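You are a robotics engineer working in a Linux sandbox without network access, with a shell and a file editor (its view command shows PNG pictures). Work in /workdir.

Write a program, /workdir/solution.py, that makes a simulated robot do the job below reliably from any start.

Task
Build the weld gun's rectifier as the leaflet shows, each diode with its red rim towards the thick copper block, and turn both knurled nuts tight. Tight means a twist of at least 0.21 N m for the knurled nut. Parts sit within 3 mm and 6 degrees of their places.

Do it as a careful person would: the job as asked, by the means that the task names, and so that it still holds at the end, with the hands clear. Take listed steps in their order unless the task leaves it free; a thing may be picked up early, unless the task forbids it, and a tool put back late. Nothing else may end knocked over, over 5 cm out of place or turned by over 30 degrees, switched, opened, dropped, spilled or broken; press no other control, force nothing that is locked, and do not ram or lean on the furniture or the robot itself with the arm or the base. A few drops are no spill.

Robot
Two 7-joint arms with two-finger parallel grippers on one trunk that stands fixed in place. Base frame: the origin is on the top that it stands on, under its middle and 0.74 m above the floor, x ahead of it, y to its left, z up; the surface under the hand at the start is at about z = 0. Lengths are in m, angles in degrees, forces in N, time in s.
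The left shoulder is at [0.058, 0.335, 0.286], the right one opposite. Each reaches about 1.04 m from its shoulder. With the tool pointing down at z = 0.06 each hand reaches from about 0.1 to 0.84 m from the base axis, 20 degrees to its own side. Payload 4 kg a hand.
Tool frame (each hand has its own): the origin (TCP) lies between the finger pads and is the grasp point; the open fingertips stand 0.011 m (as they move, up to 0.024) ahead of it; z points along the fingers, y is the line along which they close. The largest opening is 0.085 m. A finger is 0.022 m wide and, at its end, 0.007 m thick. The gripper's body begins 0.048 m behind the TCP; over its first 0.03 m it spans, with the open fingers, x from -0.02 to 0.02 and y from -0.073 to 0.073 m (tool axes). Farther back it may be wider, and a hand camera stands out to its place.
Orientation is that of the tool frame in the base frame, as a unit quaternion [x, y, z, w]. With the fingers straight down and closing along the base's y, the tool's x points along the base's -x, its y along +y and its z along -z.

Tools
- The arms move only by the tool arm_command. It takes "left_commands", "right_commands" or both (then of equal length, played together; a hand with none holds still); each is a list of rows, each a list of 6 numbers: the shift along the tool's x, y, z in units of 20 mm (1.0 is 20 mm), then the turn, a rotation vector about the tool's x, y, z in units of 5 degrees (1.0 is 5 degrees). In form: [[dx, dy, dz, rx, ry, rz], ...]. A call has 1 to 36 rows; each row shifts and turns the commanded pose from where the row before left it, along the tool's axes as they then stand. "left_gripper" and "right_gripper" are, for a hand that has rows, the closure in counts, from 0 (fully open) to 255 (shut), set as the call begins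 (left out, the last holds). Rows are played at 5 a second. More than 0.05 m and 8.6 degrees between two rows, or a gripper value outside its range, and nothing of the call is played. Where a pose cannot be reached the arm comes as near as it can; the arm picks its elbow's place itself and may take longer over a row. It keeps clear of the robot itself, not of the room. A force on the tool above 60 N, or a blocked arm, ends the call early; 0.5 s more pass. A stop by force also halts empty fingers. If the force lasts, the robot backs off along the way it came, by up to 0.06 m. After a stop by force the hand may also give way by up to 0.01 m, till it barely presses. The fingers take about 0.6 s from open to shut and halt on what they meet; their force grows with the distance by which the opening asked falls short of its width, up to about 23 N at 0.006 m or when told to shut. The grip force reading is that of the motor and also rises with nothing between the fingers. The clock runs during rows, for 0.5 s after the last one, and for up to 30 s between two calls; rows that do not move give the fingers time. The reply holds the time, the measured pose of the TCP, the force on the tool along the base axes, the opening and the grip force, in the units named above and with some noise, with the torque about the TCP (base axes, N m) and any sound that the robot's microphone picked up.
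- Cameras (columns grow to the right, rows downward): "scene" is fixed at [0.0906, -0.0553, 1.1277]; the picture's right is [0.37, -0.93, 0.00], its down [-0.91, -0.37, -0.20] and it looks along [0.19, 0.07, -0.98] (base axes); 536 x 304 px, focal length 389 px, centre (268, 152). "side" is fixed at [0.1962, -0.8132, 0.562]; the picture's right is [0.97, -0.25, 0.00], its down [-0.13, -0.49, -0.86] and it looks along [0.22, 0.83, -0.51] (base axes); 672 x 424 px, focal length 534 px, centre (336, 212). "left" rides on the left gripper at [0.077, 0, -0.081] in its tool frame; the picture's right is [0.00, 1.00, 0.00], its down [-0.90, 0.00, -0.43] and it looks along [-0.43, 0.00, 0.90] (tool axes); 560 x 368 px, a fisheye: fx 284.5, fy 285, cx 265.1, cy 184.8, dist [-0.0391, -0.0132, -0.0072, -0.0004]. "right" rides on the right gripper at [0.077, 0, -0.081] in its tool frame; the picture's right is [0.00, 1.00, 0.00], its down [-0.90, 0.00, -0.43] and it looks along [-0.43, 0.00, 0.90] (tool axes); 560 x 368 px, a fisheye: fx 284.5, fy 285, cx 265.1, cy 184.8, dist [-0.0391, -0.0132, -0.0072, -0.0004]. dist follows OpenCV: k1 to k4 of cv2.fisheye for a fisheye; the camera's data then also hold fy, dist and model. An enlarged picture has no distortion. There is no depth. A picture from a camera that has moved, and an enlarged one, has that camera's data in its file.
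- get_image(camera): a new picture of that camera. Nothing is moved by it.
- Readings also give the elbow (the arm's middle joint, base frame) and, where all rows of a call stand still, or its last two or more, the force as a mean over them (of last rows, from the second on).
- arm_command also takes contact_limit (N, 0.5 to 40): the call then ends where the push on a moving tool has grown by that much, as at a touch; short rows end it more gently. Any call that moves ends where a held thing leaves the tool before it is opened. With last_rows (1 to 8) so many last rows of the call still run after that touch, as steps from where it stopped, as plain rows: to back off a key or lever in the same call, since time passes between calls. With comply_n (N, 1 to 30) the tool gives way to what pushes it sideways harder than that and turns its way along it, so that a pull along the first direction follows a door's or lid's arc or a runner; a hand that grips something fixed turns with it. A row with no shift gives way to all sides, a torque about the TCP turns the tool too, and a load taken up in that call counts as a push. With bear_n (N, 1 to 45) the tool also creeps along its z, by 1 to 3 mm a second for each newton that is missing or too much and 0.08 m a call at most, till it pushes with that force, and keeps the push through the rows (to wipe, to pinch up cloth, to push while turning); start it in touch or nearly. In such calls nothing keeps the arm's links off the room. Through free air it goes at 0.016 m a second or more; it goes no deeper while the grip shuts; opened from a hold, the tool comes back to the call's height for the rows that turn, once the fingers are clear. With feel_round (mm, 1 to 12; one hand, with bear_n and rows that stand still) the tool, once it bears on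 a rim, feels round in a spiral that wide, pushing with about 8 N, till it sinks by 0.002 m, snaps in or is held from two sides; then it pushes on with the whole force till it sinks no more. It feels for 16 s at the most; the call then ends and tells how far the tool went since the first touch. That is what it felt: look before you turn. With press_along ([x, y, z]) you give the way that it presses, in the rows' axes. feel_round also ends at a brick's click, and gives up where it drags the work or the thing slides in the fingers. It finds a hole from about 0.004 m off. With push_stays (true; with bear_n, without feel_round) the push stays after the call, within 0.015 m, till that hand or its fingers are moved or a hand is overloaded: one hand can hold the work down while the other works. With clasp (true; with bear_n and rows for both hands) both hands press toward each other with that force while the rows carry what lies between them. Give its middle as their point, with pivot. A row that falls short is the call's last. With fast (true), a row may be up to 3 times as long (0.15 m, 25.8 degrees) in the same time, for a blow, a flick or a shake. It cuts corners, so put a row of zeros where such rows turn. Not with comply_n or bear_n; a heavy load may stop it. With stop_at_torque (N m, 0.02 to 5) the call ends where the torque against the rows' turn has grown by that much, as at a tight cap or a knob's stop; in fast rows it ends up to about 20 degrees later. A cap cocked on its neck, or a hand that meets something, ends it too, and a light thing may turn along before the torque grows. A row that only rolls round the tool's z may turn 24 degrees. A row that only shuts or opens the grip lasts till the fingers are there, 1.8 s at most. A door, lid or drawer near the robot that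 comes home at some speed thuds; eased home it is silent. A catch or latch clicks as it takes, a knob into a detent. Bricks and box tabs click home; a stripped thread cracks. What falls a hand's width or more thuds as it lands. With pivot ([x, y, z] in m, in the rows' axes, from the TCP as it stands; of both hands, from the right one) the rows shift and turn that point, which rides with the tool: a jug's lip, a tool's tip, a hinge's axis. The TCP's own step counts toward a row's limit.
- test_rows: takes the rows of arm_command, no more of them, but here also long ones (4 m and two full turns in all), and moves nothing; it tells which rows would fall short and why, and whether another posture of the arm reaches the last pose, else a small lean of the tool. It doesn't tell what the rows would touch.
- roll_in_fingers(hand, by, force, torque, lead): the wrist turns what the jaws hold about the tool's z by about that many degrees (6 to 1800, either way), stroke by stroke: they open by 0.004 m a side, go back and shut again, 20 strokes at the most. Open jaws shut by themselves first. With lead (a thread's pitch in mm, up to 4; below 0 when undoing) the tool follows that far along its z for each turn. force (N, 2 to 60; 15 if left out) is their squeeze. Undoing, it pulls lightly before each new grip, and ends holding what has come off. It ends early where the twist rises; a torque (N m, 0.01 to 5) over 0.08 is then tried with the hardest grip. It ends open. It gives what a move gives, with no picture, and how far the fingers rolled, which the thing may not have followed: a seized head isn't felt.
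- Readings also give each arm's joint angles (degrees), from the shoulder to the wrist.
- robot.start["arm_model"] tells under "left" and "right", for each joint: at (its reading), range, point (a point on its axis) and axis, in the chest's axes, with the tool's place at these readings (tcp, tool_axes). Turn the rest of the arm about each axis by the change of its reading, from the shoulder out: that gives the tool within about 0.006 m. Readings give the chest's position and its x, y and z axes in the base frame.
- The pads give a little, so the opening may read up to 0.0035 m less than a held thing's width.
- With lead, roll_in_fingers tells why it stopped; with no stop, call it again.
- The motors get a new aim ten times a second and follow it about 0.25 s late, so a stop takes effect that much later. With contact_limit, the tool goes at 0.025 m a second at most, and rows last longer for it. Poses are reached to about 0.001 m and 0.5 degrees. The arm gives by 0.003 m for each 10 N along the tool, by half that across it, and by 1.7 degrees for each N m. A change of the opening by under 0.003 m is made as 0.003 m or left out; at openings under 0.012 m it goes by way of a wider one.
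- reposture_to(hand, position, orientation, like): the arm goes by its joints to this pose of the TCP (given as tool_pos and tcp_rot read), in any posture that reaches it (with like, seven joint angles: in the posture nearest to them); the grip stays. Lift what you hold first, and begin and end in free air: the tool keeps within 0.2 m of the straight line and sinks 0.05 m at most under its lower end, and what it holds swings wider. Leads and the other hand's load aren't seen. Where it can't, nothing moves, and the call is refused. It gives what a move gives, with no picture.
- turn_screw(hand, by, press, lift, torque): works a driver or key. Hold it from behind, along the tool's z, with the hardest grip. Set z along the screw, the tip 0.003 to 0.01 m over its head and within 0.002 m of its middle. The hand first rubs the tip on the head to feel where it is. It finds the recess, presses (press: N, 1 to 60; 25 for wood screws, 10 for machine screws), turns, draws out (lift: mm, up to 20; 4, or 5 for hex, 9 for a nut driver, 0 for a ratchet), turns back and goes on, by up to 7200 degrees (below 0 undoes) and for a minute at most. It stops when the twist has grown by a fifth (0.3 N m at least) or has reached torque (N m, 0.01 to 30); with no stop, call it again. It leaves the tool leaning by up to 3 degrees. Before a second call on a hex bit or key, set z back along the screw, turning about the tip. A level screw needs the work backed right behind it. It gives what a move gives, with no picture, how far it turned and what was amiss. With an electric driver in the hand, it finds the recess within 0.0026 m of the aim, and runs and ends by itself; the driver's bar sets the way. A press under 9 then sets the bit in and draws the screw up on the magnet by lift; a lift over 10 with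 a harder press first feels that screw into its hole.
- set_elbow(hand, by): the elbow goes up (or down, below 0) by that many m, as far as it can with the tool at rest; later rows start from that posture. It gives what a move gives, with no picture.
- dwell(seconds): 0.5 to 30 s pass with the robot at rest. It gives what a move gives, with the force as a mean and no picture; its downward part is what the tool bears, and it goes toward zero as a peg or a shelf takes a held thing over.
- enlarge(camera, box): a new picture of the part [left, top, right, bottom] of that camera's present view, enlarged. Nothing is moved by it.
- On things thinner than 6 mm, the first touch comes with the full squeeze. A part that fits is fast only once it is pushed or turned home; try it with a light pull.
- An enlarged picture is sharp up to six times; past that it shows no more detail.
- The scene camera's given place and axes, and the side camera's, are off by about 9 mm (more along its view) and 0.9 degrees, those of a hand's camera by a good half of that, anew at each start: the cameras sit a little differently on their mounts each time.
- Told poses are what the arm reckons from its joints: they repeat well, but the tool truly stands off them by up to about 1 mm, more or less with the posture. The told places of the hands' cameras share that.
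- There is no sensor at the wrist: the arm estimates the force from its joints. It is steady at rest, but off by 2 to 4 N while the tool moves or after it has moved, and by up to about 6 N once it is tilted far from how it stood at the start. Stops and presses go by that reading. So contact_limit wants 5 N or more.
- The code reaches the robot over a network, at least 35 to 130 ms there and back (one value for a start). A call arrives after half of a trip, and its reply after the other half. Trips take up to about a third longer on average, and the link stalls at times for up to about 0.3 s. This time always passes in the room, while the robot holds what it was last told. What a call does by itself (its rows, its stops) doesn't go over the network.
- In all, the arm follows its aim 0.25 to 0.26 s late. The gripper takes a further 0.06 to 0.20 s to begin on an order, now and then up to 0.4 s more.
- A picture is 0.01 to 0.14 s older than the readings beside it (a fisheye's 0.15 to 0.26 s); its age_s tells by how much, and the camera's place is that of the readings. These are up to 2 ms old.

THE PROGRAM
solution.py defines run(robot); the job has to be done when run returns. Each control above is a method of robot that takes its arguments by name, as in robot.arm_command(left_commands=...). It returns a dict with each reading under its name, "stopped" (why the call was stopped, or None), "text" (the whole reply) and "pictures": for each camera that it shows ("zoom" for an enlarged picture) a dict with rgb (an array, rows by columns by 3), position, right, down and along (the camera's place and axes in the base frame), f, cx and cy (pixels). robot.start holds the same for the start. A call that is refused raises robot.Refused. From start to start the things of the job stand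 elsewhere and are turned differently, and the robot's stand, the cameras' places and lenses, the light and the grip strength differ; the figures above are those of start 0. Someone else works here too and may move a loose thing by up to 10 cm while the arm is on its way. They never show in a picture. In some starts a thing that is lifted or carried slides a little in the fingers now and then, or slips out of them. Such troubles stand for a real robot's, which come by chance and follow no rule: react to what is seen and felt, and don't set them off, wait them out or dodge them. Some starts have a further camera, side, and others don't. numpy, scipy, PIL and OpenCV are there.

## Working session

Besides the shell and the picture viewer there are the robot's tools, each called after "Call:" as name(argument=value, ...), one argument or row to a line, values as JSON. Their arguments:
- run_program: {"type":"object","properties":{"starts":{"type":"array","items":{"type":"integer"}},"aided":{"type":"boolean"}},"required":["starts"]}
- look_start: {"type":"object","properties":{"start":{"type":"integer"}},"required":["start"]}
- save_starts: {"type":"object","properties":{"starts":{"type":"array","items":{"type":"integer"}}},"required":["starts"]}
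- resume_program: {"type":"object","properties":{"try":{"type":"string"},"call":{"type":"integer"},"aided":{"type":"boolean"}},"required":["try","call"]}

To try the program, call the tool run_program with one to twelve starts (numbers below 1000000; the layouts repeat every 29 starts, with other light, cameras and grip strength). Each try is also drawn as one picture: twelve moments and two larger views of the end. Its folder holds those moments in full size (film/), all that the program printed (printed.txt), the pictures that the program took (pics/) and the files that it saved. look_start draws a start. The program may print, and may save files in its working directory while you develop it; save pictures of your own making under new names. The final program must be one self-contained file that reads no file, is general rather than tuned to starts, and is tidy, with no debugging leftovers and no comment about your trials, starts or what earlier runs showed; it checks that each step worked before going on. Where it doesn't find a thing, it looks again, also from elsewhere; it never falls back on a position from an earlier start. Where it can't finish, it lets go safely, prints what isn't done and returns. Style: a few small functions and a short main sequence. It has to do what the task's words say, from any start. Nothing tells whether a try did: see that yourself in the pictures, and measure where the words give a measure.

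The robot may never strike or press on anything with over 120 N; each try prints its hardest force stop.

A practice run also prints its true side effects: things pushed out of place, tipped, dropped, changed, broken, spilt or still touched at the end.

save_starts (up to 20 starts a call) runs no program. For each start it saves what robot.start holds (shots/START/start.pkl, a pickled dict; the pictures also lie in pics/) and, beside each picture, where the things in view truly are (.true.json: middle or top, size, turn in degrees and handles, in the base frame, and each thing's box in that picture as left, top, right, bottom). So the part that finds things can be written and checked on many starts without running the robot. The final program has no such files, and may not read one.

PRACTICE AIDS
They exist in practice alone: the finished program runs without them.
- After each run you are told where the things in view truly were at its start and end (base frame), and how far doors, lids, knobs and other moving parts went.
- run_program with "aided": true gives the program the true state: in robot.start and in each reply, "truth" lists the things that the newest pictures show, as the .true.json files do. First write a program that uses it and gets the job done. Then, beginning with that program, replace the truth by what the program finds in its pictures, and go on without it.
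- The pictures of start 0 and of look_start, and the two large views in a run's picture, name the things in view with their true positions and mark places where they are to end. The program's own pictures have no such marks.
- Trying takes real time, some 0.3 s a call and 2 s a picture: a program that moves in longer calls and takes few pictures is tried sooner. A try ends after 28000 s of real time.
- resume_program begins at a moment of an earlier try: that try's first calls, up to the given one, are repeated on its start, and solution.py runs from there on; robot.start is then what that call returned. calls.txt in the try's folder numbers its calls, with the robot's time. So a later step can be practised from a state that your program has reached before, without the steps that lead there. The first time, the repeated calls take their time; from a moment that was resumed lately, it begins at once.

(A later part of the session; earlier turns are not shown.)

```bash
cd /workdir; ls; wc -l src/*; ls runs | tail -8; cat build.sh; cat dbg.py dbg_end.py; cat sub.py
```

```text
base.py
build.sh
dbg.py
dbg_end.py
dims.py
dims2.py
dims3.py
dtest.py
e1.py
e2.py
e3.py
e4.py
e5.py
ebase.py
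leaf.py
lib0.py
mont.py
off.py
pics
plotlay.py
runs
shots
solution.py
src
start0
stats.py
sub.py
t1.py
t2.py
t3.py
t4.py
t5.py
tmp
  169 src/a_geom.py
  122 src/b_parts.py
  154 src/c_vision.py
  175 src/d_arm.py
  119 src/e_route.py
  175 src/f_find.py
  150 src/g_plan.py
  291 src/h_handle.py
 1355 total
011_start14
011_start7
011_start9
012_start0
013_start0
013_start18
013_start5
013_start7
#!/bin/bash
# usage: build.sh [extra files]  -> solution.py
cd /workdir; cat src/[a-z]_*.py "$@" > solution.py; python3 -c "import ast;ast.parse(open('/workdir/solution.py').read())" && wc -l solution.py


# DEBUG
import pickle, time
np.set_printoptions(precision=2, suppress=True, linewidth=200)
_D = dict(cell=None, n=0, t0=time.time())
_LOG = open('log.txt', 'w')
def _fmt(x):
    if isinstance(x, np.ndarray) and x.shape == (4, 4):
        return '(%.1f %.1f %.1f y%.1f t%.1f)' % (*x[:3, 3] * 1000, yaw_of(x), np.degrees(np.arccos(min(1, abs(x[2, 2])))))
    if isinstance(x, np.ndarray) and x.shape == (6,) and np.abs(x[:3]).max() < .2:
        return '[%.1f %.1f %.1f | %.1f %.1f %.1f]' % (*x[:3] * 1000, *x[3:])
    if isinstance(x, float): return '%.3f' % x
    return str(x)
def log(*a, picture=None, part=None, fit=None):
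    c = _D['cell']; tag = ''
    if picture is not None:
        _D['n'] += 1; tag = '#%d' % _D['n']
        im = picture.smooth.clip(0, 255).astype(np.uint8).copy()
        for u in visible_edges(picture, part.shape, fit, [])[1]: im[int(u[1] + .5), int(u[0] + .5)] = (255, 0, 255)
        cv2.imwrite('see%03d.jpg' % _D['n'], im[..., ::-1])
    print('%.0f' % (c.readings['t'] if c else 0), *map(_fmt, a), tag, file=_LOG, flush=True)
_init = Cell.__init__
def _i(s, r): _D['cell'] = s; _init(s, r)
Cell.__init__ = _i
_go = go
def go(arm, goal):
    _go(arm, goal)
    e = np.linalg.norm(arm.read('elbow') - linkage(arm.side, posture(arm.side, arm.tool))[0])
    log(' go', arm.side[0], goal, 'elbow %.2f' % e, arm.read('joint angles').round().astype(int))
_run = run
def run(robot):
    import traceback
    try: _run(robot)
    except Exception as e:
        log(traceback.format_exc()); print('EXC', repr(e))
    log('real %.0f cpu %.0f' % (time.time() - _D['t0'], time.process_time()))
def sub(p,a,b,n=1):
    p=p if '/' in p or p.endswith('.py') else __import__('glob').glob(f'/workdir/src/{p}_*.py')[0]
    s=open(p).read(); assert s.count(a)>=1,('NOT FOUND',p,a); assert n==0 or s.count(a)==n,('COUNT',s.count(a),a); open(p,'w').write(s.replace(a,b))
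def cut(p,a,b,new):
    p=p if '/' in p or p.endswith('.py') else __import__('glob').glob(f'/workdir/src/{p}_*.py')[0]
    s=open(p).read(); i=s.index(a); j=s.index(b,i+1) if b else len(s); open(p,'w').write(s[:i]+new+s[j:])
```

```bash
cd /workdir; cat src/a_*.py src/b_*.py
```

```text
"""Builds the weld gun's rectifier with two arms, by sight and touch."""
from collections import namedtuple
from contextlib import contextmanager, suppress
from dataclasses import dataclass, replace
from functools import lru_cache
from itertools import islice, product

import cv2
import numpy as np
from scipy.optimize import least_squares
from scipy.spatial.transform import Rotation

MM = 0.001


class Trouble(Exception):
    """A step did not work out."""


# ---------------------------------------------------------------- frames (4 x 4, metres and degrees)

def shift(x=0.0, y=0.0, z=0.0):
    frame = np.eye(4)
    frame[:3, 3] = x, y, z
    return frame


def turn(x=0.0, y=0.0, z=0.0):
    frame = np.eye(4)
    frame[:3, :3] = cv2.Rodrigues(np.radians([x, y, z], dtype=float))[0]
    return frame


def inverse(frame):
    return np.linalg.inv(frame)


def moved(frame, points):
    return np.asarray(points) @ frame[:3, :3].T + frame[:3, 3]


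def twist(six):
    return shift(*six[:3]) @ turn(*six[3:])


def six_of(frame):
    return np.r_[frame[:3, 3], Rotation.from_matrix(frame[:3, :3]).as_rotvec(degrees=True)]


def first(items):
    return items[0]


def unit(v):
    return v / np.maximum(np.linalg.norm(v, axis=-1, keepdims=True), 1e-12)


def wrap(angle):
    return (angle + 180) % 360 - 180


def bearing(v):
    return np.degrees(np.arctan2(v[1], v[0]))


def yaw_of(frame):
    return bearing(frame[:2, 0])


def apart(a, b):
    """Distance of two frames as seen from above."""
    return np.linalg.norm(a[:2, 3] - b[:2, 3])


def flat(x, y, yaw=0.0, z=0.0):
    return shift(x, y, z) @ turn(z=yaw)


def levelled(frame, z):
    return flat(*frame[:2, 3], yaw_of(frame), z)


def raised(frame, by):
    return shift(z=by) @ frame


def aimed(start, end):
    """A frame at start whose z points at end."""
    v = np.subtract(end, start)
    return flat(*start[:2], bearing(v), start[2]) @ turn(y=bearing([v[2], np.hypot(*v[:2])]))


def tool_frame(point, yaw, lean=0.0):
    """Fingers down, camera side towards yaw; with lean the fingers point towards that side."""
    return shift(*point) @ turn(z=yaw) @ turn(y=-lean) @ turn(x=180)


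# ---------------------------------------------------------------- shapes (sizes in mm)

def box(x0, x1, y0, y1, z0, z1):
    return np.array([[x0, y0], [x1, y0], [x1, y1], [x0, y1]]) * MM, z0 * MM, z1 * MM


def disc(width, z0, z1, x=0.0, y=0.0):
    a = np.arange(24) * np.pi / 12
    return (np.c_[np.cos(a), np.sin(a)] * width / 2 * 1.004 + [x, y]) * MM, z0 * MM, z1 * MM


def outward(outline):
    along = unit(np.roll(outline, -1, 0) - outline)
    return np.c_[along[:, 1], -along[:, 0], np.zeros(len(outline))]


class Shape:
    """Upright convex prisms, and the rims (width, z, x, y) of holes in their upper or lower faces."""

    def __init__(self, prisms, rims=(), rims_below=()):
        self.prisms = prisms
        self.planes = [self._planes(*prism) for prism in prisms]
        self.corners = np.array([[*p, z] for outline, z0, z1 in prisms for p in outline for z in (z0, z1)])
        self.middle = (self.corners.min(0) + self.corners.max(0)) / 2
        self.radius = np.linalg.norm(self.corners - self.middle, axis=1).max()
        self.height = self.corners[:, 2].max()
        edges = [e for prism in prisms for e in self._prism_edges(*prism)]
        for side, group in ((1, rims), (-1, rims_below)):
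            for width, z, *centre in group:
                edges += self._rim_edges(disc(width, z, z, *centre)[0], z * MM, side, hole=True)
        self.points, self.tangents, self.face_a, self.face_b, self.sharp = map(np.array, zip(*edges))
        self.probes = np.vstack([self.corners, self.points[::1 + len(self.points) // 400]])

    @staticmethod
    def _planes(outline, z0, z1):
        normals = outward(outline)
        sides = np.c_[normals, -(normals[:, :2] * outline).sum(1)]
        return np.vstack([sides, [0, 0, 1, -z1], [0, 0, -1, z0]])

    @staticmethod
    def _rim_edges(outline, z, side, hole=False):
        edges, face = [], np.array([0.0, 0.0, side])
        for a, b, normal in zip(outline, np.roll(outline, -1, 0), outward(outline)):
            count = max(1, int(np.linalg.norm(b - a) / (2.2 * MM)))
            for s in (np.arange(count) + 0.5) / count:
                edges.append(([*(a + s * (b - a)), z], [*unit(b - a), 0], face, -face if hole else normal, True))
        return edges

    def _prism_edges(self, outline, z0, z1):
        edges = self._rim_edges(outline, z1, 1) + self._rim_edges(outline, z0, -1)
        normals = outward(outline)
        for p, before, after in zip(outline, np.roll(normals, 1, 0), normals):
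            for z in np.arange(z0 + 1.5 * MM, z1 - MM, 2.5 * MM):
                edges.append(([*p, z], [0, 0, 1], before, after, len(outline) == 4))
        return edges

    def distance(self, points):
        """Lower bound of the points' distance from the shape."""
        return np.min([(points @ p[:, :3].T + p[:, 3]).max(-1) for p in self.planes], axis=0)

    def hides(self, points, eye, grow):
        """Which of the points the shape, grown by that much, hides from the eye."""
        hidden = np.zeros(len(points), bool)
        if (np.linalg.norm(np.cross(unit(points - eye), self.middle - eye), axis=1) > self.radius + 2 * grow).all():
            return hidden
        for planes in (p for p in self.planes if (p @ [*eye, 1]).max() > 0.012):
            start = points @ planes[:, :3].T + planes[:, 3] - grow
            rate = (eye - points) @ planes[:, :3].T + 1e-12
            cross = -start / rate
            enter = np.where(rate < 0, cross, 0).max(1).clip(0)
            hidden |= enter < np.where(rate > 0, cross, 1).min(1).clip(max=1)
        return hidden


# ---------------------------------------------------------------- the parts (sizes in mm)

# Ranges of brightness, redness and blueness, each as a log ratio to the bench's own blue.
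COLOURS = {
    'bench': [(-0.8, 0.32, -0.13, 0.11, -0.1, 0.1)],
    'black': [(-9, -0.45, 0.06, 0.33, -0.3, -0.03)],
    'green': [(-0.7, 9, -9, -0.03, -9, -0.38)],
    'copper': [(-0.3, 9, 0.45, 0.95, -0.72, -0.33), (0.35, 9, 0.23, 0.7, -0.65, -0.21)],
    'brown': [(-1.0, -0.12, 0.32, 0.72, -0.6, -0.25)],
    'pale': [(0.16, 9, 0.03, 0.36, -0.38, -0.1)],
    'blue': [(-9, 9, -9, -0.1, 0.13, 9)],
    'cream': [(-0.8, 9, 0.16, 0.42, -0.75, -0.32)],
    'brass': [(-1.0, 9, 0.22, 0.58, -9, -0.62), (0.3, 9, 0.2, 0.5, -9, -0.42)],
    'paper': [(0.0, 9, 0.19, 0.4, -0.42, -0.25)],
    'red': [(-0.8, 9, 0.55, 9, -0.36, 0.0)],
}


def ring(width, z):
    a = np.arange(16) * np.pi / 8
    return np.c_[np.cos(a) * width / 2, np.sin(a) * width / 2, np.full(16, z)] * MM


def dots(xs, ys, zs):
    return np.array([[x, y, z] for x in xs for y in ys for z in zs]) * MM


def border(x, y, z):
    return np.vstack([dots(np.linspace(-x, x, 8), (-y, y), [z]), dots((-x, x), np.linspace(-y, y, 6)[1:-1], [z])])


@dataclass(frozen=True, eq=False)
class Kind:
    name: str
    count: int
    shape: Shape
    marks: tuple        # (colour, points, whether they have it); the first two find the part in a coarse picture
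    width: float        # between the fingers, which close along the part's y
    tips: float = 2.0   # height of the fingertips over the part's underside
    grip: tuple = (0, 0)
    yaws: tuple = (0,)  # the turns of the hand with which it can be held, besides those that its period gives
    period: int = 0     # the turn after which it looks the same; 0 for round parts
    lift: float = 0.03  # how far it has to rise to be free, in m
    spare: float = 14   # how much wider the fingers open

    @property
    def gape(self):
        return min(self.width + self.spare, 85) * MM


def copper(name, count, thick, nozzles):
    prisms = [box(-54, 54, -24, 24, 0, thick), box(-14, 14, 24, 48, 0, thick), disc(6, thick, thick + 4)]
    prisms += [box(x - 3.5, x + 3.5, 24, 42, 3, 9) for x in (-30, 30) if nozzles]
    shape = Shape(prisms, [(16, thick, 42), (16, thick, -42), (9.3, thick, 0, 36)])
    marks = (('copper', border(50, 20, thick), True), ('copper', border(60, 30, thick / 2), False),
             ('copper', dots((-10, 10), (29, 36, 43), [thick]), True),
             ('brass', dots((-30, 30), (30, 34, 38), [6]), nozzles))
    return Kind(name, count, shape, marks, width=72, grip=(0, 12), yaws=(0, 180), period=360)


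STUD_X, STUD_TOP = 42, 111
TIE = [box(-58, 58, -28, 28, 0, 12)] + [disc(8, 12, STUD_TOP - 1, x) for x in (-STUD_X, STUD_X)]
SLEEVED_TIE = Shape(TIE + [disc(14, 12, 87, x) for x in (-STUD_X, STUD_X)])
BASE = Kind('tie plate', 1, Shape(TIE), (('black', border(53, 23, 12), True), ('black', border(65, 35, 6), False)),
            width=8, tips=70, grip=(STUD_X, 0), yaws=(90, 270), period=180, lift=0.012)
SLEEVE = Kind('sleeve', 2, Shape([disc(14, 0, 75)], [(9, 75)], [(9, 0)]),
              (('cream', dots([0], [0], range(8, 70, 6)), True), ('cream', ring(30, 75), False),
               ('cream', ring(11.5, 75), True)), width=14, tips=45, lift=0.075)
BOARD = Kind('insulating board', 1, Shape([box(-56, 56, -26, 26, 0, 4)], [(16, 4, 42), (16, 4, -42)]),
             (('green', border(52, 22, 4), True), ('green', border(62, 32, 2), False)), width=52, tips=-1, period=180)
PLATE = copper('thin copper plate', 2, 8, nozzles=False)
BLOCK = copper('thick copper block', 1, 12, nozzles=True)
DIODE = Kind('diode', 2, Shape([disc(45, 0, 9.5), disc(48, 9.5, 13), disc(33.3, 13, 14)], [(9, 14)]),
             (('red', ring(41, 13), True), ('red', ring(60, 8), False), ('pale', ring(20, 14), True)), width=48)
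TURNED_DIODE = Kind('turned diode', 0, Shape([disc(48, 1, 4.5), disc(45, 4.5, 13), disc(33.3, 13, 14)], [(9, 14)]),
                    (('pale', ring(36, 13), True), ('pale', ring(60, 8), False), ('red', ring(38, 13), False)),
                    width=45, tips=6)
PUCK = Kind('thrust puck', 1, Shape([disc(40, 0, 10), disc(15, 10, 14)]),
            (('brown', ring(32, 10), True), ('brown', ring(54, 5), False), ('brown', ring(8, 14), True)), width=40)
SPRING = Kind('disc spring', 1, Shape([disc(44, 0, 2.5), disc(17, 2.5, 6)]),
              (('blue', ring(32, 4), True), ('blue', ring(54, 0), False)), width=44, tips=-2)
YOKE = Kind('yoke', 1, Shape([box(-58, 58, -14, 14, 0, 12)], [(10, 12, 42), (10, 12, -42)]),
            (('pale', border(54, 10, 12), True), ('pale', border(65, 21, 6), False)), width=28, period=180)
NUT = Kind('knurled nut', 2, Shape([disc(17, 0, 6), disc(28, 6, 17)], [(10.3, 17)]),
           (('brass', ring(20, 17), True), ('brass', ring(42, 10), False)), width=28, tips=4)
KINDS = (BASE, BLOCK, PLATE, BOARD, DIODE, YOKE, PUCK, SPRING, NUT, SLEEVE)

TURNED_OVER = {DIODE: TURNED_DIODE, TURNED_DIODE: DIODE}

# The leaflet's steps: each part, its place on the tie plate, and the height at which it meets what guides it there.
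Step = namedtuple('Step', 'kind place gate')
STEPS = [Step(kind, flat(x * MM, 0, yaw, z * MM), gate * MM) for kind, x, yaw, z, gate in (
    (SLEEVE, -STUD_X, 0, 12, STUD_TOP), (SLEEVE, STUD_X, 0, 12, STUD_TOP), (BOARD, 0, 0, 12, 87), (PLATE, 0, 0, 16, 87),
    (DIODE, 0, 0, 24, 28), (BLOCK, 0, 180, 38, 87), (TURNED_DIODE, 0, 0, 50, 54), (PLATE, 0, 0, 64, 87),
    (PUCK, 0, 0, 72, 76), (SPRING, 0, 0, 82, 86), (YOKE, 0, 0, 88, STUD_TOP),
    (NUT, -STUD_X, 0, 100, STUD_TOP), (NUT, STUD_X, 0, 100, STUD_TOP))]

# What the sleeves, the board and the spring are laid out on: its height and its shape.
STANDS = {SLEEVE: (6, Shape([box(-19, 19, -19, 19, 0, 7), disc(8, 7, 40)])),
          BOARD: (14, Shape([box(-50, 50, -20, 20, 0, 14)])),
          SPRING: (14, Shape([box(-26, 26, -26, 26, 0, 8), disc(40, 8, 14)]))}

# The leaflet's frame lies under the middle of its lower edge, with x pointing behind it.
LEAFLET = Shape([(np.array([[0, 0], [195, 0], [147, 268]]) * MM, -212 * MM, 212 * MM)])
LEAFLET_UPRIGHT = turn(x=90)
WALL = Shape([box(155, 255, -1000, 1000, 0, 450)])


def leaflet_marks(margin):
    """Paper within the leaflet's lower edge and bare bench around it."""
    along = np.linspace(margin - 210, 210 - margin, 8)
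    return (('paper', dots([0.48 * margin], along, [0.88 * margin]), True), ('bench', dots([-margin], along, [0]), True),
            *(('bench', dots((0, 15, 30), [side * (210 + margin)], [0]), True) for side in (1, -1)),
            *(('paper', dots([0], [side * (210 - margin)], [0]) + np.outer((.05, .2, .35, .5, .65), [.147, 0, .266]), True)
              for side in (1, -1)))


class Part:
    def __init__(self, kind, pose):
        self.kind, self.shape, self.pose, self.built_in = kind, kind.shape, pose, False
```

```bash
cd /workdir; cat src/c_*.py src/d_*.py
```

```text
# ---------------------------------------------------------------- pictures: colours

class Picture:
    """A picture with its camera's frame, corrected by the mount's measured error."""

    def __init__(self, data, mount=np.eye(4), bench=None):
        self.told = shift(*data['position'])
        axes = np.c_[data['right'], data['down'], data['along']]
        self.told[:3, :3] = Rotation.from_matrix(axes).as_matrix()
        self.frame = self.told @ mount
        self.focal = np.array([data['f'], data.get('fy', data['f'])])
        self.centre = np.array([data['cx'], data['cy']]) - 0.5
        self.fisheye = data.get('dist')
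        self.bench = bench
        self.smooth = cv2.GaussianBlur(data['rgb'].astype(np.float32), (0, 0), 0.9)
        self.open = np.ones(self.smooth.shape[:2], np.uint8)

    def project(self, points, frame=None):
        p = moved(inverse(self.frame if frame is None else frame), points)
        if self.fisheye is None:
            return p[..., :2] / np.maximum(p[..., 2:], 1e-3) * self.focal + self.centre
        radius = np.linalg.norm(p[..., :2], axis=-1, keepdims=True) + 1e-12
        angle = np.arctan2(radius, p[..., 2:]).clip(max=1.3)
        bent = angle * np.polyval([*self.fisheye[::-1], 1], angle ** 2)
        return p[..., :2] / radius * bent * self.focal + self.centre

    def scale(self, pose):
        """Pixels to the metre at the distance of a pose."""
        return self.focal[0] / np.linalg.norm(self.frame[:3, 3] - pose[:3, 3])

    def holds(self, pixels, border=4):
        return ((pixels > border) & (pixels < np.array(self.open.shape[::-1]) - 1 - border)).all(-1)

    def sample(self, pixels):
        return cv2.remap(self.smooth, pixels.astype(np.float32), None, cv2.INTER_LINEAR,
                         borderMode=cv2.BORDER_REPLICATE)

    def blank(self, screens):
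        """Leaves what these shapes cover out of the search for colours."""
        for shape, frame in screens:
            for outline, z0, z1 in shape.prisms:
                corners = moved(frame, [[*p, z] for p in outline for z in np.linspace(z0, z1, 4)])
                corners = corners[moved(inverse(self.frame), corners)[:, 2] > 0.03]
                if len(corners) > 2:
                    cv2.fillConvexPoly(self.open, cv2.convexHull(self.project(corners).astype(np.int32)), 0)
        return self

    def tones(self, points):
        """Brightness, redness and blueness at a table of points, and which of them are in view."""
        pixels = self.project(points).astype(np.float32)
        red, green, blue = np.moveaxis(np.log(self.sample(pixels) + 8), -1, 0)
        in_view = cv2.remap(self.open, pixels, None, cv2.INTER_NEAREST) > 0
        return np.stack([(red + green + blue) / 3, red - green, blue - green], -1), in_view

    def likeness(self, colour, points):
        tones, in_view = self.tones(points)
        tones, soft = tones - self.bench, np.array([0.16, 0.08, 0.08])
        within = [np.minimum(tones - ends[::2], ends[1::2] - tones) / soft + 0.8 for ends in COLOURS[colour]]
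        return np.min(within, axis=-1).max(0).clip(0, 1) * in_view, in_view


def bench_tone(picture):
    """The colour of the bench where it shines least; it is mostly bare just ahead of the shoulders."""
    tones, in_view = picture.tones(dots(range(150, 500, 10), range(-300, 301, 10), [0])[None])
    tones = tones[in_view][np.argsort(tones[in_view] @ [0, 1, -1])]
    return np.median(tones[len(tones) // 20:len(tones) // 3], axis=0)


def resemblance(pictures, marks, pose, offsets=np.zeros((1, 3))):
    """How well the colours fit the marks, from 0 to 1, for each offset of the pose."""
    score = np.ones(len(offsets))
    for colour, points, has in marks:
        alike, seen = np.sum([p.likeness(colour, moved(pose, points) + offsets[:, None]) for p in pictures], axis=0)
        share = (alike / seen.clip(1)).sum(1) / (seen > 0).sum(1).clip(0.7 * len(points))
        score *= share if has else 1 - share
    return score


def scan(pictures, marks, pose, span, turns, steps=15):
    """Slides and turns the marks in their own plane to where their colours fit best."""
    offsets = np.mgrid[-span:span:steps * 1j, -span:span:steps * 1j].reshape(2, -1).T @ pose[:3, :2].T
    scores = np.array([resemblance(pictures, marks, pose @ turn(z=angle), offsets) for angle in turns])
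    near_best = scores >= 0.95 * scores.max()
    i = (scores * near_best).sum(1).argmax()
    return shift(*offsets[near_best[i]].mean(0)) @ pose @ turn(z=turns[i]), scores.max()


# ---------------------------------------------------------------- pictures: edges

def hidden(picture, points, screens):
    """Which of the points lie behind one of the screens."""
    eye, covered = picture.frame[:3, 3], np.zeros(len(points), bool)
    points = points + unit(eye - points) * 1.5 * MM
    for shape, frame in screens:
        back = inverse(frame)
        covered |= shape.hides(moved(back, points), moved(back, eye), 0.5 * MM)
    return covered


def visible_edges(picture, shape, pose, screens, outline_only=False):
    """The shape's edge points that the picture should show, with their pixels and the normals there."""
    eye = moved(inverse(pose), picture.frame[:3, 3])
    ray = unit(eye - shape.points)
    a, b = (shape.face_a * ray).sum(1), (shape.face_b * ray).sum(1)
    keep = ((a > 0) != (b > 0)) & ((shape.face_a + shape.face_b).any(1) | (a > 0))
    if not outline_only:
        keep |= shape.sharp & (np.minimum(a, b) > 0.2)
    points, tangents = shape.points[keep], shape.tangents[keep]
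    world = moved(pose, points)
    pixels = picture.project(world)
    along = unit(picture.project(moved(pose, points + tangents * 0.2 * MM)) - pixels)
    keep = (~shape.hides(points + ray[keep] * 0.5 * MM, eye, -0.1 * MM) & ~hidden(picture, world, screens)
            & picture.holds(pixels))
    return points[keep], pixels[keep], np.c_[-along[:, 1], along[:, 0]][keep]


def nearest_edges(picture, pixels, normals, reach):
    """For each pixel, the offset along its normal to the colour step that fits best, and that step's size."""
    steps = np.arange(-int(reach) - 3, int(reach) + 4)
    profile = picture.sample(pixels[:, None] + normals[:, None] * steps[:, None])
    slope = np.linalg.norm(profile[:, 2:] - profile[:, :-2], axis=2)
    before, here, after = slope[:, :-2], slope[:, 1:-1], slope[:, 2:]
    merit = np.sqrt(here) * ((here >= before) & (here >= after)) * np.exp(-(steps[2:-2] / reach) ** 2)
    rows, best = np.arange(len(pixels)), merit.argmax(1)
    before, here, after = before[rows, best], here[rows, best], after[rows, best]
    fraction = (0.5 * (before - after) / np.minimum(before - 2 * here + after, -1e-6)).clip(-1, 1)
    return steps[2:-2][best] + fraction, here * (merit.max(1) > 0)


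def refine(picture, shape, pose, slack, screens=()):
    """Fits the shape's edges to the picture; slack (mm, degrees) is how far the pose may be off along its axes.
    Returns the pose and the share of the edges that the picture bears out."""
    start, change = pose, np.zeros(6)
    slack = np.array(slack) * [MM, MM, MM, 1, 1, 1] + 1e-9
    nudges = np.diag([0.1 * MM] * 3 + [0.1] * 3)
    scale = picture.scale(pose)
    for reach in np.array([2.5, 1.5, 1.0, 0.6, 0.4, 0.4]) * MM:
        points, pixels, normals = visible_edges(picture, shape, pose, screens, reach > 1.2 * MM)
        if len(points) < 12:
            return start, 0.0
        offsets, sizes = nearest_edges(picture, pixels, normals, max(2.0, reach * scale))
        slopes = [((picture.project(moved(start @ twist(change + n), points)) - pixels) * normals).sum(1) / n.max()
                  for n in nudges]
        rows, misses, trust = np.array(slopes).T * slack / scale, offsets / scale, np.clip((sizes - 3) / 16, 0, 1)
        left, noise = misses, max(0.12 * MM, reach / 4)
        for _ in range(6):
            w = trust / (1 + (left / noise) ** 2) ** 2 / (3 * noise) ** 2
            step = np.linalg.solve(rows.T @ (rows * w[:, None]) + np.eye(6), rows.T @ (w * misses) - change / slack)
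            left = misses - rows @ step
        change = change + step * slack
        pose = start @ twist(change)
    return pose, np.mean((np.abs(left) < 0.3 * MM + 0.4 / scale) & (trust > 0.15))


# ---------------------------------------------------------------- the arms

SHOULDERS = {'left': np.array([0.06, 0.33, 0.286]), 'right': np.array([0.06, -0.33, 0.286])}
UPPER_ARM, FOREARM, HAND = 0.4209, 0.3143, 0.3095
JOINT_RANGE = np.array([[-150, -60, 16, -160, 6, -158], [150, 120, 141, 160, 113, 158]])
ROW_UNITS = np.array([0.02] * 3 + [5.0] * 3)
OPEN = 85 * MM


def fingertips(opening):
    """How far the fingertips stand ahead of the TCP."""
    return np.interp(opening / MM, [0, 28.7, 51.6, 72.5, 85.3], [23.8, 23.6, 20.4, 15.5, 10.8]) * MM


@lru_cache(maxsize=None)
def hand_shape(opening_mm):
    half, tip = opening_mm / 2, fingertips(opening_mm * MM) / MM
    wide = max(half + 31, 62)
    prisms = [box(-20, 20, -wide, wide, -100, -48), disc(80, -200, -100), box(66, 100, -15, 15, -114, -80),
              box(36, 80, -12, 12, -128, -100), box(-54, -36, -19, 19, -120, -83), box(33, 77, -46, 46, -162, -140)]
    prisms += [box(-20, 20, half, wide, -48, -30), box(-20, 20, -wide, -half, -48, -30)]
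    for thick, back, front in ((7.5, tip - 16, tip), (15, tip - 36, tip - 16), (26, -30, tip - 36)):
        prisms += [box(-11, 11, half, half + thick, back, front), box(-11, 11, -half - thick, -half, back, front)]
    return Shape(prisms)


def posture(side, tool):
    """Base, shoulder, elbow and three wrist angles for a tool frame, with the elbow up."""
    wrist = moved(tool, [0, 0, -HAND]) - SHOULDERS[side]
    elbow = np.arccos(np.clip((wrist @ wrist - UPPER_ARM ** 2 - FOREARM ** 2) / (2 * UPPER_ARM * FOREARM), -1, 1))
    shoulder = (bearing([wrist[2], np.hypot(*wrist[:2])])
                - bearing([UPPER_ARM + FOREARM * np.cos(elbow), FOREARM * np.sin(elbow)]))
    forearm = turn(z=bearing(wrist)) @ turn(y=shoulder + np.degrees(elbow))
    m = inverse(forearm) @ tool @ turn(z=180)
    return np.array([bearing(wrist), shoulder, np.degrees(elbow),
                     bearing(m[:2, 2]), bearing([m[2, 2], np.hypot(*m[:2, 2])]), bearing([-m[2, 0], m[2, 1]])])


def reaches(side, tool, joints=6):
    angles = posture(side, tool)
    return ((angles > JOINT_RANGE[0]) & (angles < JOINT_RANGE[1]))[:joints].all()


def linkage(side, angles):
    """The elbow's place, the wrist's place and the tool frame of a posture."""
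    elbow = shift(*SHOULDERS[side]) @ turn(z=angles[0]) @ turn(y=angles[1]) @ shift(z=UPPER_ARM)
    wrist = elbow @ turn(y=angles[2]) @ shift(z=FOREARM)
    tool = wrist @ turn(z=angles[3]) @ turn(y=angles[4]) @ turn(z=angles[5] + 180) @ shift(z=HAND)
    return elbow[:3, 3], wrist[:3, 3], tool


def line(start, end, step=0.04):
    """Frames along a straight move, the start left out."""
    change = six_of(inverse(start) @ end)
    count = 1 + int(max(np.linalg.norm(change[:3]) / step, np.linalg.norm(change[3:]) / min(8.0, 400 * step)))
    return [start @ twist(change * (i + 1) / count) for i in range(count)]


class Arm:
    def __init__(self, cell, side):
        self.cell, self.side = cell, side
        self.shoulder = SHOULDERS[side]
        self.lens = cell.robot.start['pictures'][side]
        self.camera = inverse(self.tool) @ Picture(self.lens).told
        self.mount, self.bench = np.eye(4), None
        self.load, self.hold = None, None

    @property
    def gripping(self):
        return self.load is not None and (self.load.kind.width - 5) * MM < self.opening < self.load.kind.gape - 4 * MM

    def read(self, name):
        return np.array(self.cell.readings[f'{self.side}_{name}'])

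    @property
    def tool(self):
        frame = shift(*self.read('tool_pos'))
        frame[:3, :3] = Rotation.from_quat(self.read('tcp_rot')).as_matrix()
        return frame

    @property
    def opening(self):
        return float(self.read('gripper_width'))

    @property
    def roll(self):
        return self.read('joint angles')[6] * (1 if self.side == 'left' else -1)

    @property
    def other(self):
        return next(arm for arm in self.cell.arms if arm is not self)

    def follow(self, frames, rest=1, **options):
        """Plays the frames as rows. Returns why the arm stopped early, if it did."""
        frames = [self.tool, *frames]
        rows = [(six_of(inverse(a) @ b) / ROW_UNITS).tolist() for a, b in zip(frames, frames[1:])] + [[0] * 6] * rest
        for i in range(0, len(rows), 36):
            stopped = self.cell.call('arm_command', **{f'{self.side}_commands': rows[i:i + 36]}, **options)
            if stopped:
                return stopped
        return None

    def slide(self, goal, step=0.03, **options):
        return self.follow(line(self.tool, goal, step), **options)

    def feel(self, goal, step=MM):
        """Goes towards the goal until it touches something. Returns whether it did."""
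        return bool(self.slide(goal, step, contact_limit=7))

    def settle(self, goal, within=0.35 * MM):
        """Takes out what is left of the way. The motors ignore steps under a millimetre, so it comes from afar."""
        for _ in range(3):
            miss = six_of(inverse(self.tool) @ goal)
            if np.linalg.norm(miss[:2]) < within and abs(miss[2]) < 2 * within and np.abs(miss[3:]).max() < 0.4:
                break
            self.follow([goal @ shift(z=-3 * MM)] * 2 + [goal], rest=2)

    def jaws(self, opening):
        counts = np.interp(opening / MM, [0, 28.7, 51.6, 72.5, 85.3], [255, 170, 100, 40, 0])
        self.follow([], rest=3, **{f'{self.side}_gripper': int(counts)})

    def snapshot(self):
        data = self.cell.robot.get_image(camera=self.side)['pictures'][self.side]
        picture = Picture(data, self.mount, self.bench).blank([hand_of(self)])
        if self.bench is None:
            self.bench = picture.bench = bench_tone(picture)
        return picture

    def zoom(self, points, margin):
        """An enlarged picture of these points, with a margin in metres around them."""
        lens, frame = Picture(self.lens), self.tool @ self.camera @ self.mount
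        pixels = lens.project(points, frame)
        margin = margin * lens.focal[0] / np.linalg.norm(points.mean(0) - frame[:3, 3])
        half = np.maximum(np.ptp(pixels, axis=0) / 2 + margin, 36)
        middle, size = (pixels.min(0) + pixels.max(0)) / 2, np.array(lens.open.shape[::-1])
        corners = np.r_[(middle - half).clip(0, size - 40), (middle + half).clip(40, size)]
        reply = self.cell.robot.enlarge(camera=self.side, box=[int(c) for c in corners])
        return Picture(reply['pictures']['zoom'], self.mount, self.bench)


class Cell:
    """The robot and what it knows of the bench."""

    def __init__(self, robot):
        self.robot, self.readings = robot, dict(robot.start)
        self.arms = [Arm(self, side) for side in SHOULDERS]
        self.parts, self.stands, self.leaflet = [], [], None
        self.fixed = MAST + [(COLUMN, flat(*shoulder[:2])) for shoulder in SHOULDERS.values()]

    def call(self, control, **arguments):
        try:
            reply = getattr(self.robot, control)(**arguments)
        except self.robot.Refused as refusal:
            raise Trouble(f'{control} was refused: {refusal}') from refusal
        self.readings.update(reply)
        return reply['stopped']

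    def things(self, *but):
        """The shapes of the parts that are not in a hand."""
        held = [arm.load for arm in self.arms]
        return [(part.shape, part.pose) for part in self.parts if part not in but and part not in held]

    def obstacles(self, *but):
        stands = [stand for stand in self.stands if all(apart(stand[1], part.pose) > 0.01 for part in but)]
        return self.fixed + stands + self.things(*but)

    @property
    def base(self):
        return next(part for part in self.parts if part.kind is BASE)

    @property
    def stack(self):
        return [part for part in self.parts if part.built_in]
```

```bash
cd /workdir; cat src/e_*.py src/f_*.py
```

```text
# ---------------------------------------------------------------- keeping clear and getting about

COLUMN = Shape([disc(100, 0, 340)])
LINKS = [Shape([disc(104, -50, length / MM + 50)]) for length in (UPPER_ARM, FOREARM, HAND - 0.24)]
MAST = [(Shape([disc(100, 0, 80), box(-120, 62, -25, 25, 80, 102)]), np.eye(4)),
        (Shape([disc(36, 0, 900)]), aimed([0, 0, 0.1], [-0.1, 0, 0.44]))]
LINK_RADIUS = 0.052
HEADROOM = 0.14
PARKED = np.array([0, 8, 50, 0, 60, 0])


def gap(shape, frame, obstacles):
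    """The least distance between a shape and the obstacles, up to 5 cm."""
    least = 0.05
    for other, other_frame in obstacles:
        into_other = inverse(other_frame) @ frame
        if other.distance(moved(into_other, shape.middle)) < shape.radius + least:
            least = min(least, other.distance(moved(into_other, shape.probes)).min(),
                        shape.distance(moved(inverse(into_other), other.probes)).min())
    return least


def hand_of(arm):
    return hand_shape(round(arm.opening / MM)), arm.tool


def body_of(arm):
    """The whole arm as obstacles."""
    joints = arm.shoulder, arm.read('elbow'), moved(arm.tool, [0, 0, -HAND]), arm.tool[:3, 3]
    links = [(link, aimed(a, b)) for link, a, b in zip(LINKS, joints, joints[1:])]
    return links + [hand_of(arm)]


def clearance(side, tool, opening, obstacles, load=None):
    """How much room an arm has in a pose; below zero if it collides."""
    elbow, wrist, _ = linkage(side, posture(side, tool))
    joints = SHOULDERS[side], elbow, wrist, moved(tool, [0, 0, -0.2])
    spine = np.vstack([np.linspace(a, b, 9)[1:] for a, b in zip(joints, joints[1:])])[2:]
    hand = hand_shape(round(opening / MM))
    if moved(tool, hand.corners)[:, 2].min() < 0.5 * MM:
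        return -1.0
    links = min(other.distance(moved(inverse(frame), spine)).min() for other, frame in obstacles) - LINK_RADIUS
    return min(links, gap(hand, tool, obstacles), gap(load[0], tool @ load[1], obstacles) if load else 1.0)


def sweep(arm, start, end):
    """Frames along the move that turns all joints evenly."""
    side = arm.side
    a, b = posture(side, start), posture(side, end)
    a[5] = arm.roll + wrap(a[5] - arm.roll)
    fine = [linkage(side, q)[2] for q in np.linspace(a, b, 241)]
    steps = np.array([six_of(inverse(p) @ q) for p, q in zip(fine, fine[1:])])
    rows = np.maximum(np.linalg.norm(steps[:, :3], axis=1) / 0.04, np.linalg.norm(steps[:, 3:], axis=1) / 7.5)
    done = np.r_[0, np.cumsum(rows)]
    marks = np.interp(np.linspace(0, done[-1], 2 + int(done[-1]))[1:], done, np.linspace(0, 1, 241))
    return [linkage(side, a + (b - a) * s)[2] for s in marks]


def overhead(side, tool, height):
    """The pose lifted to a height, and moved along the arm's direction as far as its reach needs."""
    lifted = raised(tool, max(0.0, height - tool[2, 3]))
    away = unit((moved(tool, [0, 0, -HAND]) - SHOULDERS[side]) * [1, 1, 0])
    for by in sorted(np.arange(-0.3, 0.15, 0.01), key=abs):
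        if reaches(side, shift(*away * by) @ lifted, joints=5):
            return shift(*away * by) @ lifted
    return None


def routes(arm, goal):
    """Ways to the goal, the plainest first."""
    here = arm.tool
    hang = moved(arm.hold, arm.load.shape.corners)[:, 2].max() if arm.load else 0.025
    if apart(here, goal) < 0.1 and np.linalg.norm(six_of(inverse(here) @ goal)[3:]) < 30:
        yield line(here, goal, 0.03)
    for height in HEADROOM + hang + np.array([0, 0.07, 0.14, 0.21]):
        a, b = overhead(arm.side, here, height), overhead(arm.side, goal, height)
        if a is not None and b is not None:
            yield line(here, a, 0.03) + sweep(arm, a, b) + [b] + line(b, goal, 0.03)


def best_route(arm, goal):
    obstacles = arm.cell.obstacles() + body_of(arm.other)
    load = arm.load and (arm.load.shape, arm.hold)
    ends = [clearance(arm.side, tool, arm.opening, obstacles, load) for tool in (arm.tool, goal)]
    best = 2 * MM, None
    for frames in routes(arm, goal) if ends[1] > 0 and reaches(arm.side, goal) else ():
        room = min(clearance(arm.side, tool, arm.opening, obstacles, load) for tool in frames)
        if room > max(2 * MM, min(0.025, *ends) - 2 * MM):
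            return frames
        best = max(best, (room, frames), key=first)
    return best[1]


def go(arm, goal):
    """Goes to the goal through free air."""
    frames = best_route(arm, goal)
    if frames is None:
        raise Trouble(f'the {arm.side} hand has no free way')
    stopped = arm.follow(frames, rest=2)
    if stopped or np.linalg.norm(arm.tool[:3, 3] - goal[:3, 3]) > 0.015:
        raise Trouble(f'the {arm.side} hand did not get there: {stopped}')
    if np.linalg.norm(arm.read('elbow') - linkage(arm.side, posture(arm.side, goal))[0]) > 0.08:
        arm.cell.call('set_elbow', hand=arm.side, by=0.3)


def is_parked(arm):
    return np.linalg.norm(arm.tool[:3, 3] - linkage(arm.side, PARKED)[2][:3, 3]) < 0.03


def park(arm):
    if not is_parked(arm):
        go(arm, linkage(arm.side, PARKED)[2])


def travel(arm, goal):
    park(arm.other)
    go(arm, goal)


# ---------------------------------------------------------------- finding things

# Where the left hand looks over the bench from (x, y, z, yaw, lean); the right one's are mirrored.
LOOKOUTS = [(0.36, 0.2, 0.46, 0, 20), (0.56, 0.2, 0.48, 0, 42), (0.42, 0.36, 0.42, -40, 5), (0.3, 0.02, 0.42, -70, 15),
            (0.4, 0.3, 0.42, 50, 15), (0.66, 0.0, 0.4, -20, 35)]
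ON_BENCH = (3, 3, 0.3, 0, 0, 3)
IN_HAND = (3, 1, 1.5, 0.7, 2, 1)
ANYHOW = (6, 6, 8, 2, 2, 3)


def look_out(arm, lookout):
    x, y, z, yaw, lean = lookout
    side = np.sign(arm.shoulder[1])
    travel(arm, tool_frame([x, side * y, z], side * yaw, lean))
    return arm.snapshot()


def find_leaflet(cell):
    """Notes the leaflet and the partition behind it as things to keep clear of."""
    pictures = []
    for lookouts in (LOOKOUTS[:2], LOOKOUTS[2:4]):
        pictures += [look_out(arm, lookout) for arm in cell.arms for lookout in lookouts]
        pose, _ = scan(pictures, leaflet_marks(30), flat(0.6, 0), 0.45, np.arange(-120, 121, 8), 37)
        pose, score = scan(pictures, leaflet_marks(8), pose, 0.05, np.arange(-10, 11), 25)
        log('leaflet', pose, score)
        if score > 0.06:
            cell.leaflet = pose
            wall = flat(*moved(pose, [0.1, 0, 0])[:2], 90 * round(yaw_of(pose) / 90))
            cell.fixed += [(LEAFLET, pose @ LEAFLET_UPRIGHT), (WALL, wall)]
            return
    raise Trouble('the leaflet was not found')


def candidates(picture, kind, z):
    """Rough poses at which a coarse picture may show a part of that kind, the likeliest first."""
    colour, points, _ = kind.marks[0]
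    x, y = np.mgrid[-0.12:1.2:4 * MM, -0.75:0.75:4 * MM]
    grid = np.stack([x, y, np.full_like(x, z + points[:, 2].mean())], -1)
    size = max(np.linalg.norm(points[:, :2], axis=1).mean() * 0.6, 5 * MM)
    amount = cv2.GaussianBlur(picture.likeness(colour, grid)[0].astype(np.float32), (0, 0), size / (4 * MM))
    peaks = grid[(amount > 0.15) & (amount == cv2.dilate(amount, np.ones((7, 7))))]
    around = [('bench', ring(2 * kind.shape.radius / MM + 30, 0), True)]
    turns = np.arange(0, max(kind.period, 1), 9)
    found = [scan([picture], kind.marks[:3], flat(*peak[:2], z=z), 10 * MM + size / 2, turns)
             for peak in peaks if resemblance([picture], around, shift(*peak)) > 0.3]
    return [pose for pose, score in sorted(found, key=lambda f: -f[1]) if score > 0.2][:kind.count + 3]


def marks_in_view(picture, cell, part, screens):
    """The part's marks that nothing covers. The tie plate also goes by the marks of what is stacked on it."""
    marks = list(part.kind.marks)
    for other in cell.stack if part.kind is BASE else ():
        colour, points, has = other.kind.marks[0]
        marks.append((colour, moved(inverse(part.pose) @ other.pose, points), has))
    covered = [hidden(picture, moved(part.pose, points), screens) for _, points, _ in marks]
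    return [(colour, points[~gone], has) for (colour, points, has), gone in zip(marks, covered) if (~gone).sum() > 3]


def examine(arm, part, span, slack):
    """Takes an enlarged picture and fits the part within span of its pose. Returns the pose, a score, the picture."""
    cell, held = arm.cell, part in (arm.load, arm.other.load)
    hands = [hand_of(arm), hand_of(arm.other)] + [(arm.load.shape, arm.tool @ arm.hold) for _ in [0] if arm.load not in (None, part)]
    picture = arm.zoom(moved(part.pose, part.shape.corners), span + 8 * MM).blank([] if held else hands)
    marks = marks_in_view(picture, cell, part, cell.things(part) + cell.fixed[:4] + hands * held)
    pose = part.pose
    for reach in (span, 3 * MM) if span > 5 * MM else (span,):
        turns = np.linspace(-1, 1, 9) * min(1000 * reach, 24) if part.kind.period else [0]
        pose, _ = scan([picture], marks, pose, reach, turns, int(np.clip(reach / (1.5 * MM), 11, 51)))
    riders, fits = cell.stack if part.kind is BASE else [], []
    for start in (part.pose, pose):
        carried = [(p.shape, start @ inverse(part.pose) @ p.pose) for p in riders if p.kind is not SLEEVE]
        fit, edges = refine(picture, part.shape, start, slack, cell.things(part, *riders) + carried + hands)
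        fits.append((edges * (1 if held or riders else resemblance([picture], marks, fit)[0] ** 0.5), edges, fit))
    score, edges, pose = max(fits, key=first)
    log('  see', arm.side[0], part.kind.name, pose, 'd', six_of(inverse(part.pose) @ pose), 'score %.2f edges %.2f' % (score, edges), picture=picture, part=part, fit=pose)
    return pose, score, picture


def overlaps(part, others):
    return any(gap(part.shape, part.pose, [(other.shape, other.pose)]) < -2 * MM for other in others)


def missing(cell, kinds):
    return [kind for kind in kinds
            if sum(part.kind in (kind, TURNED_OVER.get(kind)) for part in cell.parts) < kind.count]


def spot_parts(arm, picture, kinds, slack=ON_BENCH):
    """Checks each likely place in the picture with an enlarged one, and notes the parts that are there."""
    cell = arm.cell
    picture.blank(cell.fixed[:-1])
    for kind in missing(cell, kinds):
        height, stand = STANDS.get(kind, (0, None))
        for pose in candidates(picture, kind, height * MM):
            part = Part(kind, pose)
            if kind in missing(cell, kinds) and not overlaps(part, cell.parts):
                pose, score, _ = examine(arm, part, 8 * MM, slack)
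                part.pose = levelled(pose, height * MM)
                if score > 0.45 and not overlaps(part, cell.parts):
                    cell.parts.append(part)
                    cell.stands += [(stand, raised(part.pose, -height * MM))] if stand else []


def survey(cell, kinds=KINDS, arms=None):
    """Looks over the bench from one place after another until all parts of these kinds are known."""
    for lookouts in (LOOKOUTS[:2], LOOKOUTS[2:]):
        for arm in arms or sorted(cell.arms, key=lambda a: a.tool[2, 3]):
            for lookout in lookouts:
                if missing(cell, kinds):
                    with suppress(Trouble):
                        spot_parts(arm, look_out(arm, lookout), kinds)


# ---------------------------------------------------------------- where the cameras really sit

def calibration_views(arm, part):
    """Poses that roll round one line of sight to the part, far and near, and two beside it; if there is room."""
    middle, obstacles = part.pose[:3, 3], arm.cell.obstacles()
    for lean in (0, 15, -15, 30, -30):
        sight = tool_frame(middle, bearing(middle - arm.shoulder), lean) @ shift(z=-0.001 * abs(lean))
        views = [sight @ shift(y=side, z=-back) @ turn(z=roll) for side, back, roll in (
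            (0, .26, 0), (0, .26, 120), (0, .135, 120), (0, .135, 0), (0, .135, -120), (0, .26, -120),
            (.06, .2, 0), (-.06, .2, 0))]
        if all(reaches(arm.side, v) and clearance(arm.side, v, OPEN, obstacles) > 0.025 for v in views):
            return views
    return []


def fit_mount(arm, part, sightings):
    """Sets the mount error and the part's pose with which the sightings agree best. Returns what is left, in mm."""
    points = part.shape.probes[::len(part.shape.probes) // 24]

    def misses(x):
        mount, errors = twist(x[:6] * [MM, MM, MM, 1, 1, 1]), []
        for picture, seen in sightings:
            pose = part.pose @ flat(x[6] * MM, x[7] * MM, x[8])
            pose = pose if part.kind.period else pose @ turn(z=yaw_of(seen) - yaw_of(pose))
            pixels = picture.project(moved(pose, points), picture.told @ mount) - picture.project(moved(seen, points))
            errors.append(pixels.ravel() / picture.scale(seen) / MM)
        return np.concatenate(errors + [x[:6] / [4, 4, 7, 0.6, 0.6, 0.6]])

    fit = least_squares(misses, np.zeros(9))
    arm.mount = twist(fit.x[:6] * [MM, MM, MM, 1, 1, 1])
    part.pose = part.pose @ flat(fit.x[6] * MM, fit.x[7] * MM, fit.x[8])
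    log('  mount', fit.x[:6], np.std(fit.fun[:-6]))
    return np.std(fit.fun[:-6])


def calibrate_on(arm, part):
    views, sightings, arm.mount = calibration_views(arm, part), [], np.eye(4)
    for view in views:
        travel(arm, view)
        pose, score, picture = examine(arm, part, 24 * MM if len(sightings) < 3 else 8 * MM, ANYHOW)
        if score < 0.45:
            return False
        sightings.append((picture, pose))
        spread = fit_mount(arm, part, sightings)
    return bool(views) and spread < 0.8


def calibrate(arm):
    """Looks at one part from all sides to learn how the hand's camera sits on its mount."""
    cell = arm.cell
    for lookout in LOOKOUTS:
        with suppress(Trouble):
            if not cell.parts:
                spot_parts(arm, look_out(arm, lookout), KINDS[:-2], ANYHOW)
            parts = [part for part in cell.parts if part.kind is not BASE]
            parts.sort(key=lambda part: (not part.kind.period, apart(part.pose, shift(*arm.shoulder + [0.35, 0, 0]))))
            if any(calibrate_on(arm, part) for part in parts):
                return
        cell.parts, cell.stands, arm.mount = [], [], np.eye(4)
    raise Trouble(f'the {arm.side} camera could not be calibrated')
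```

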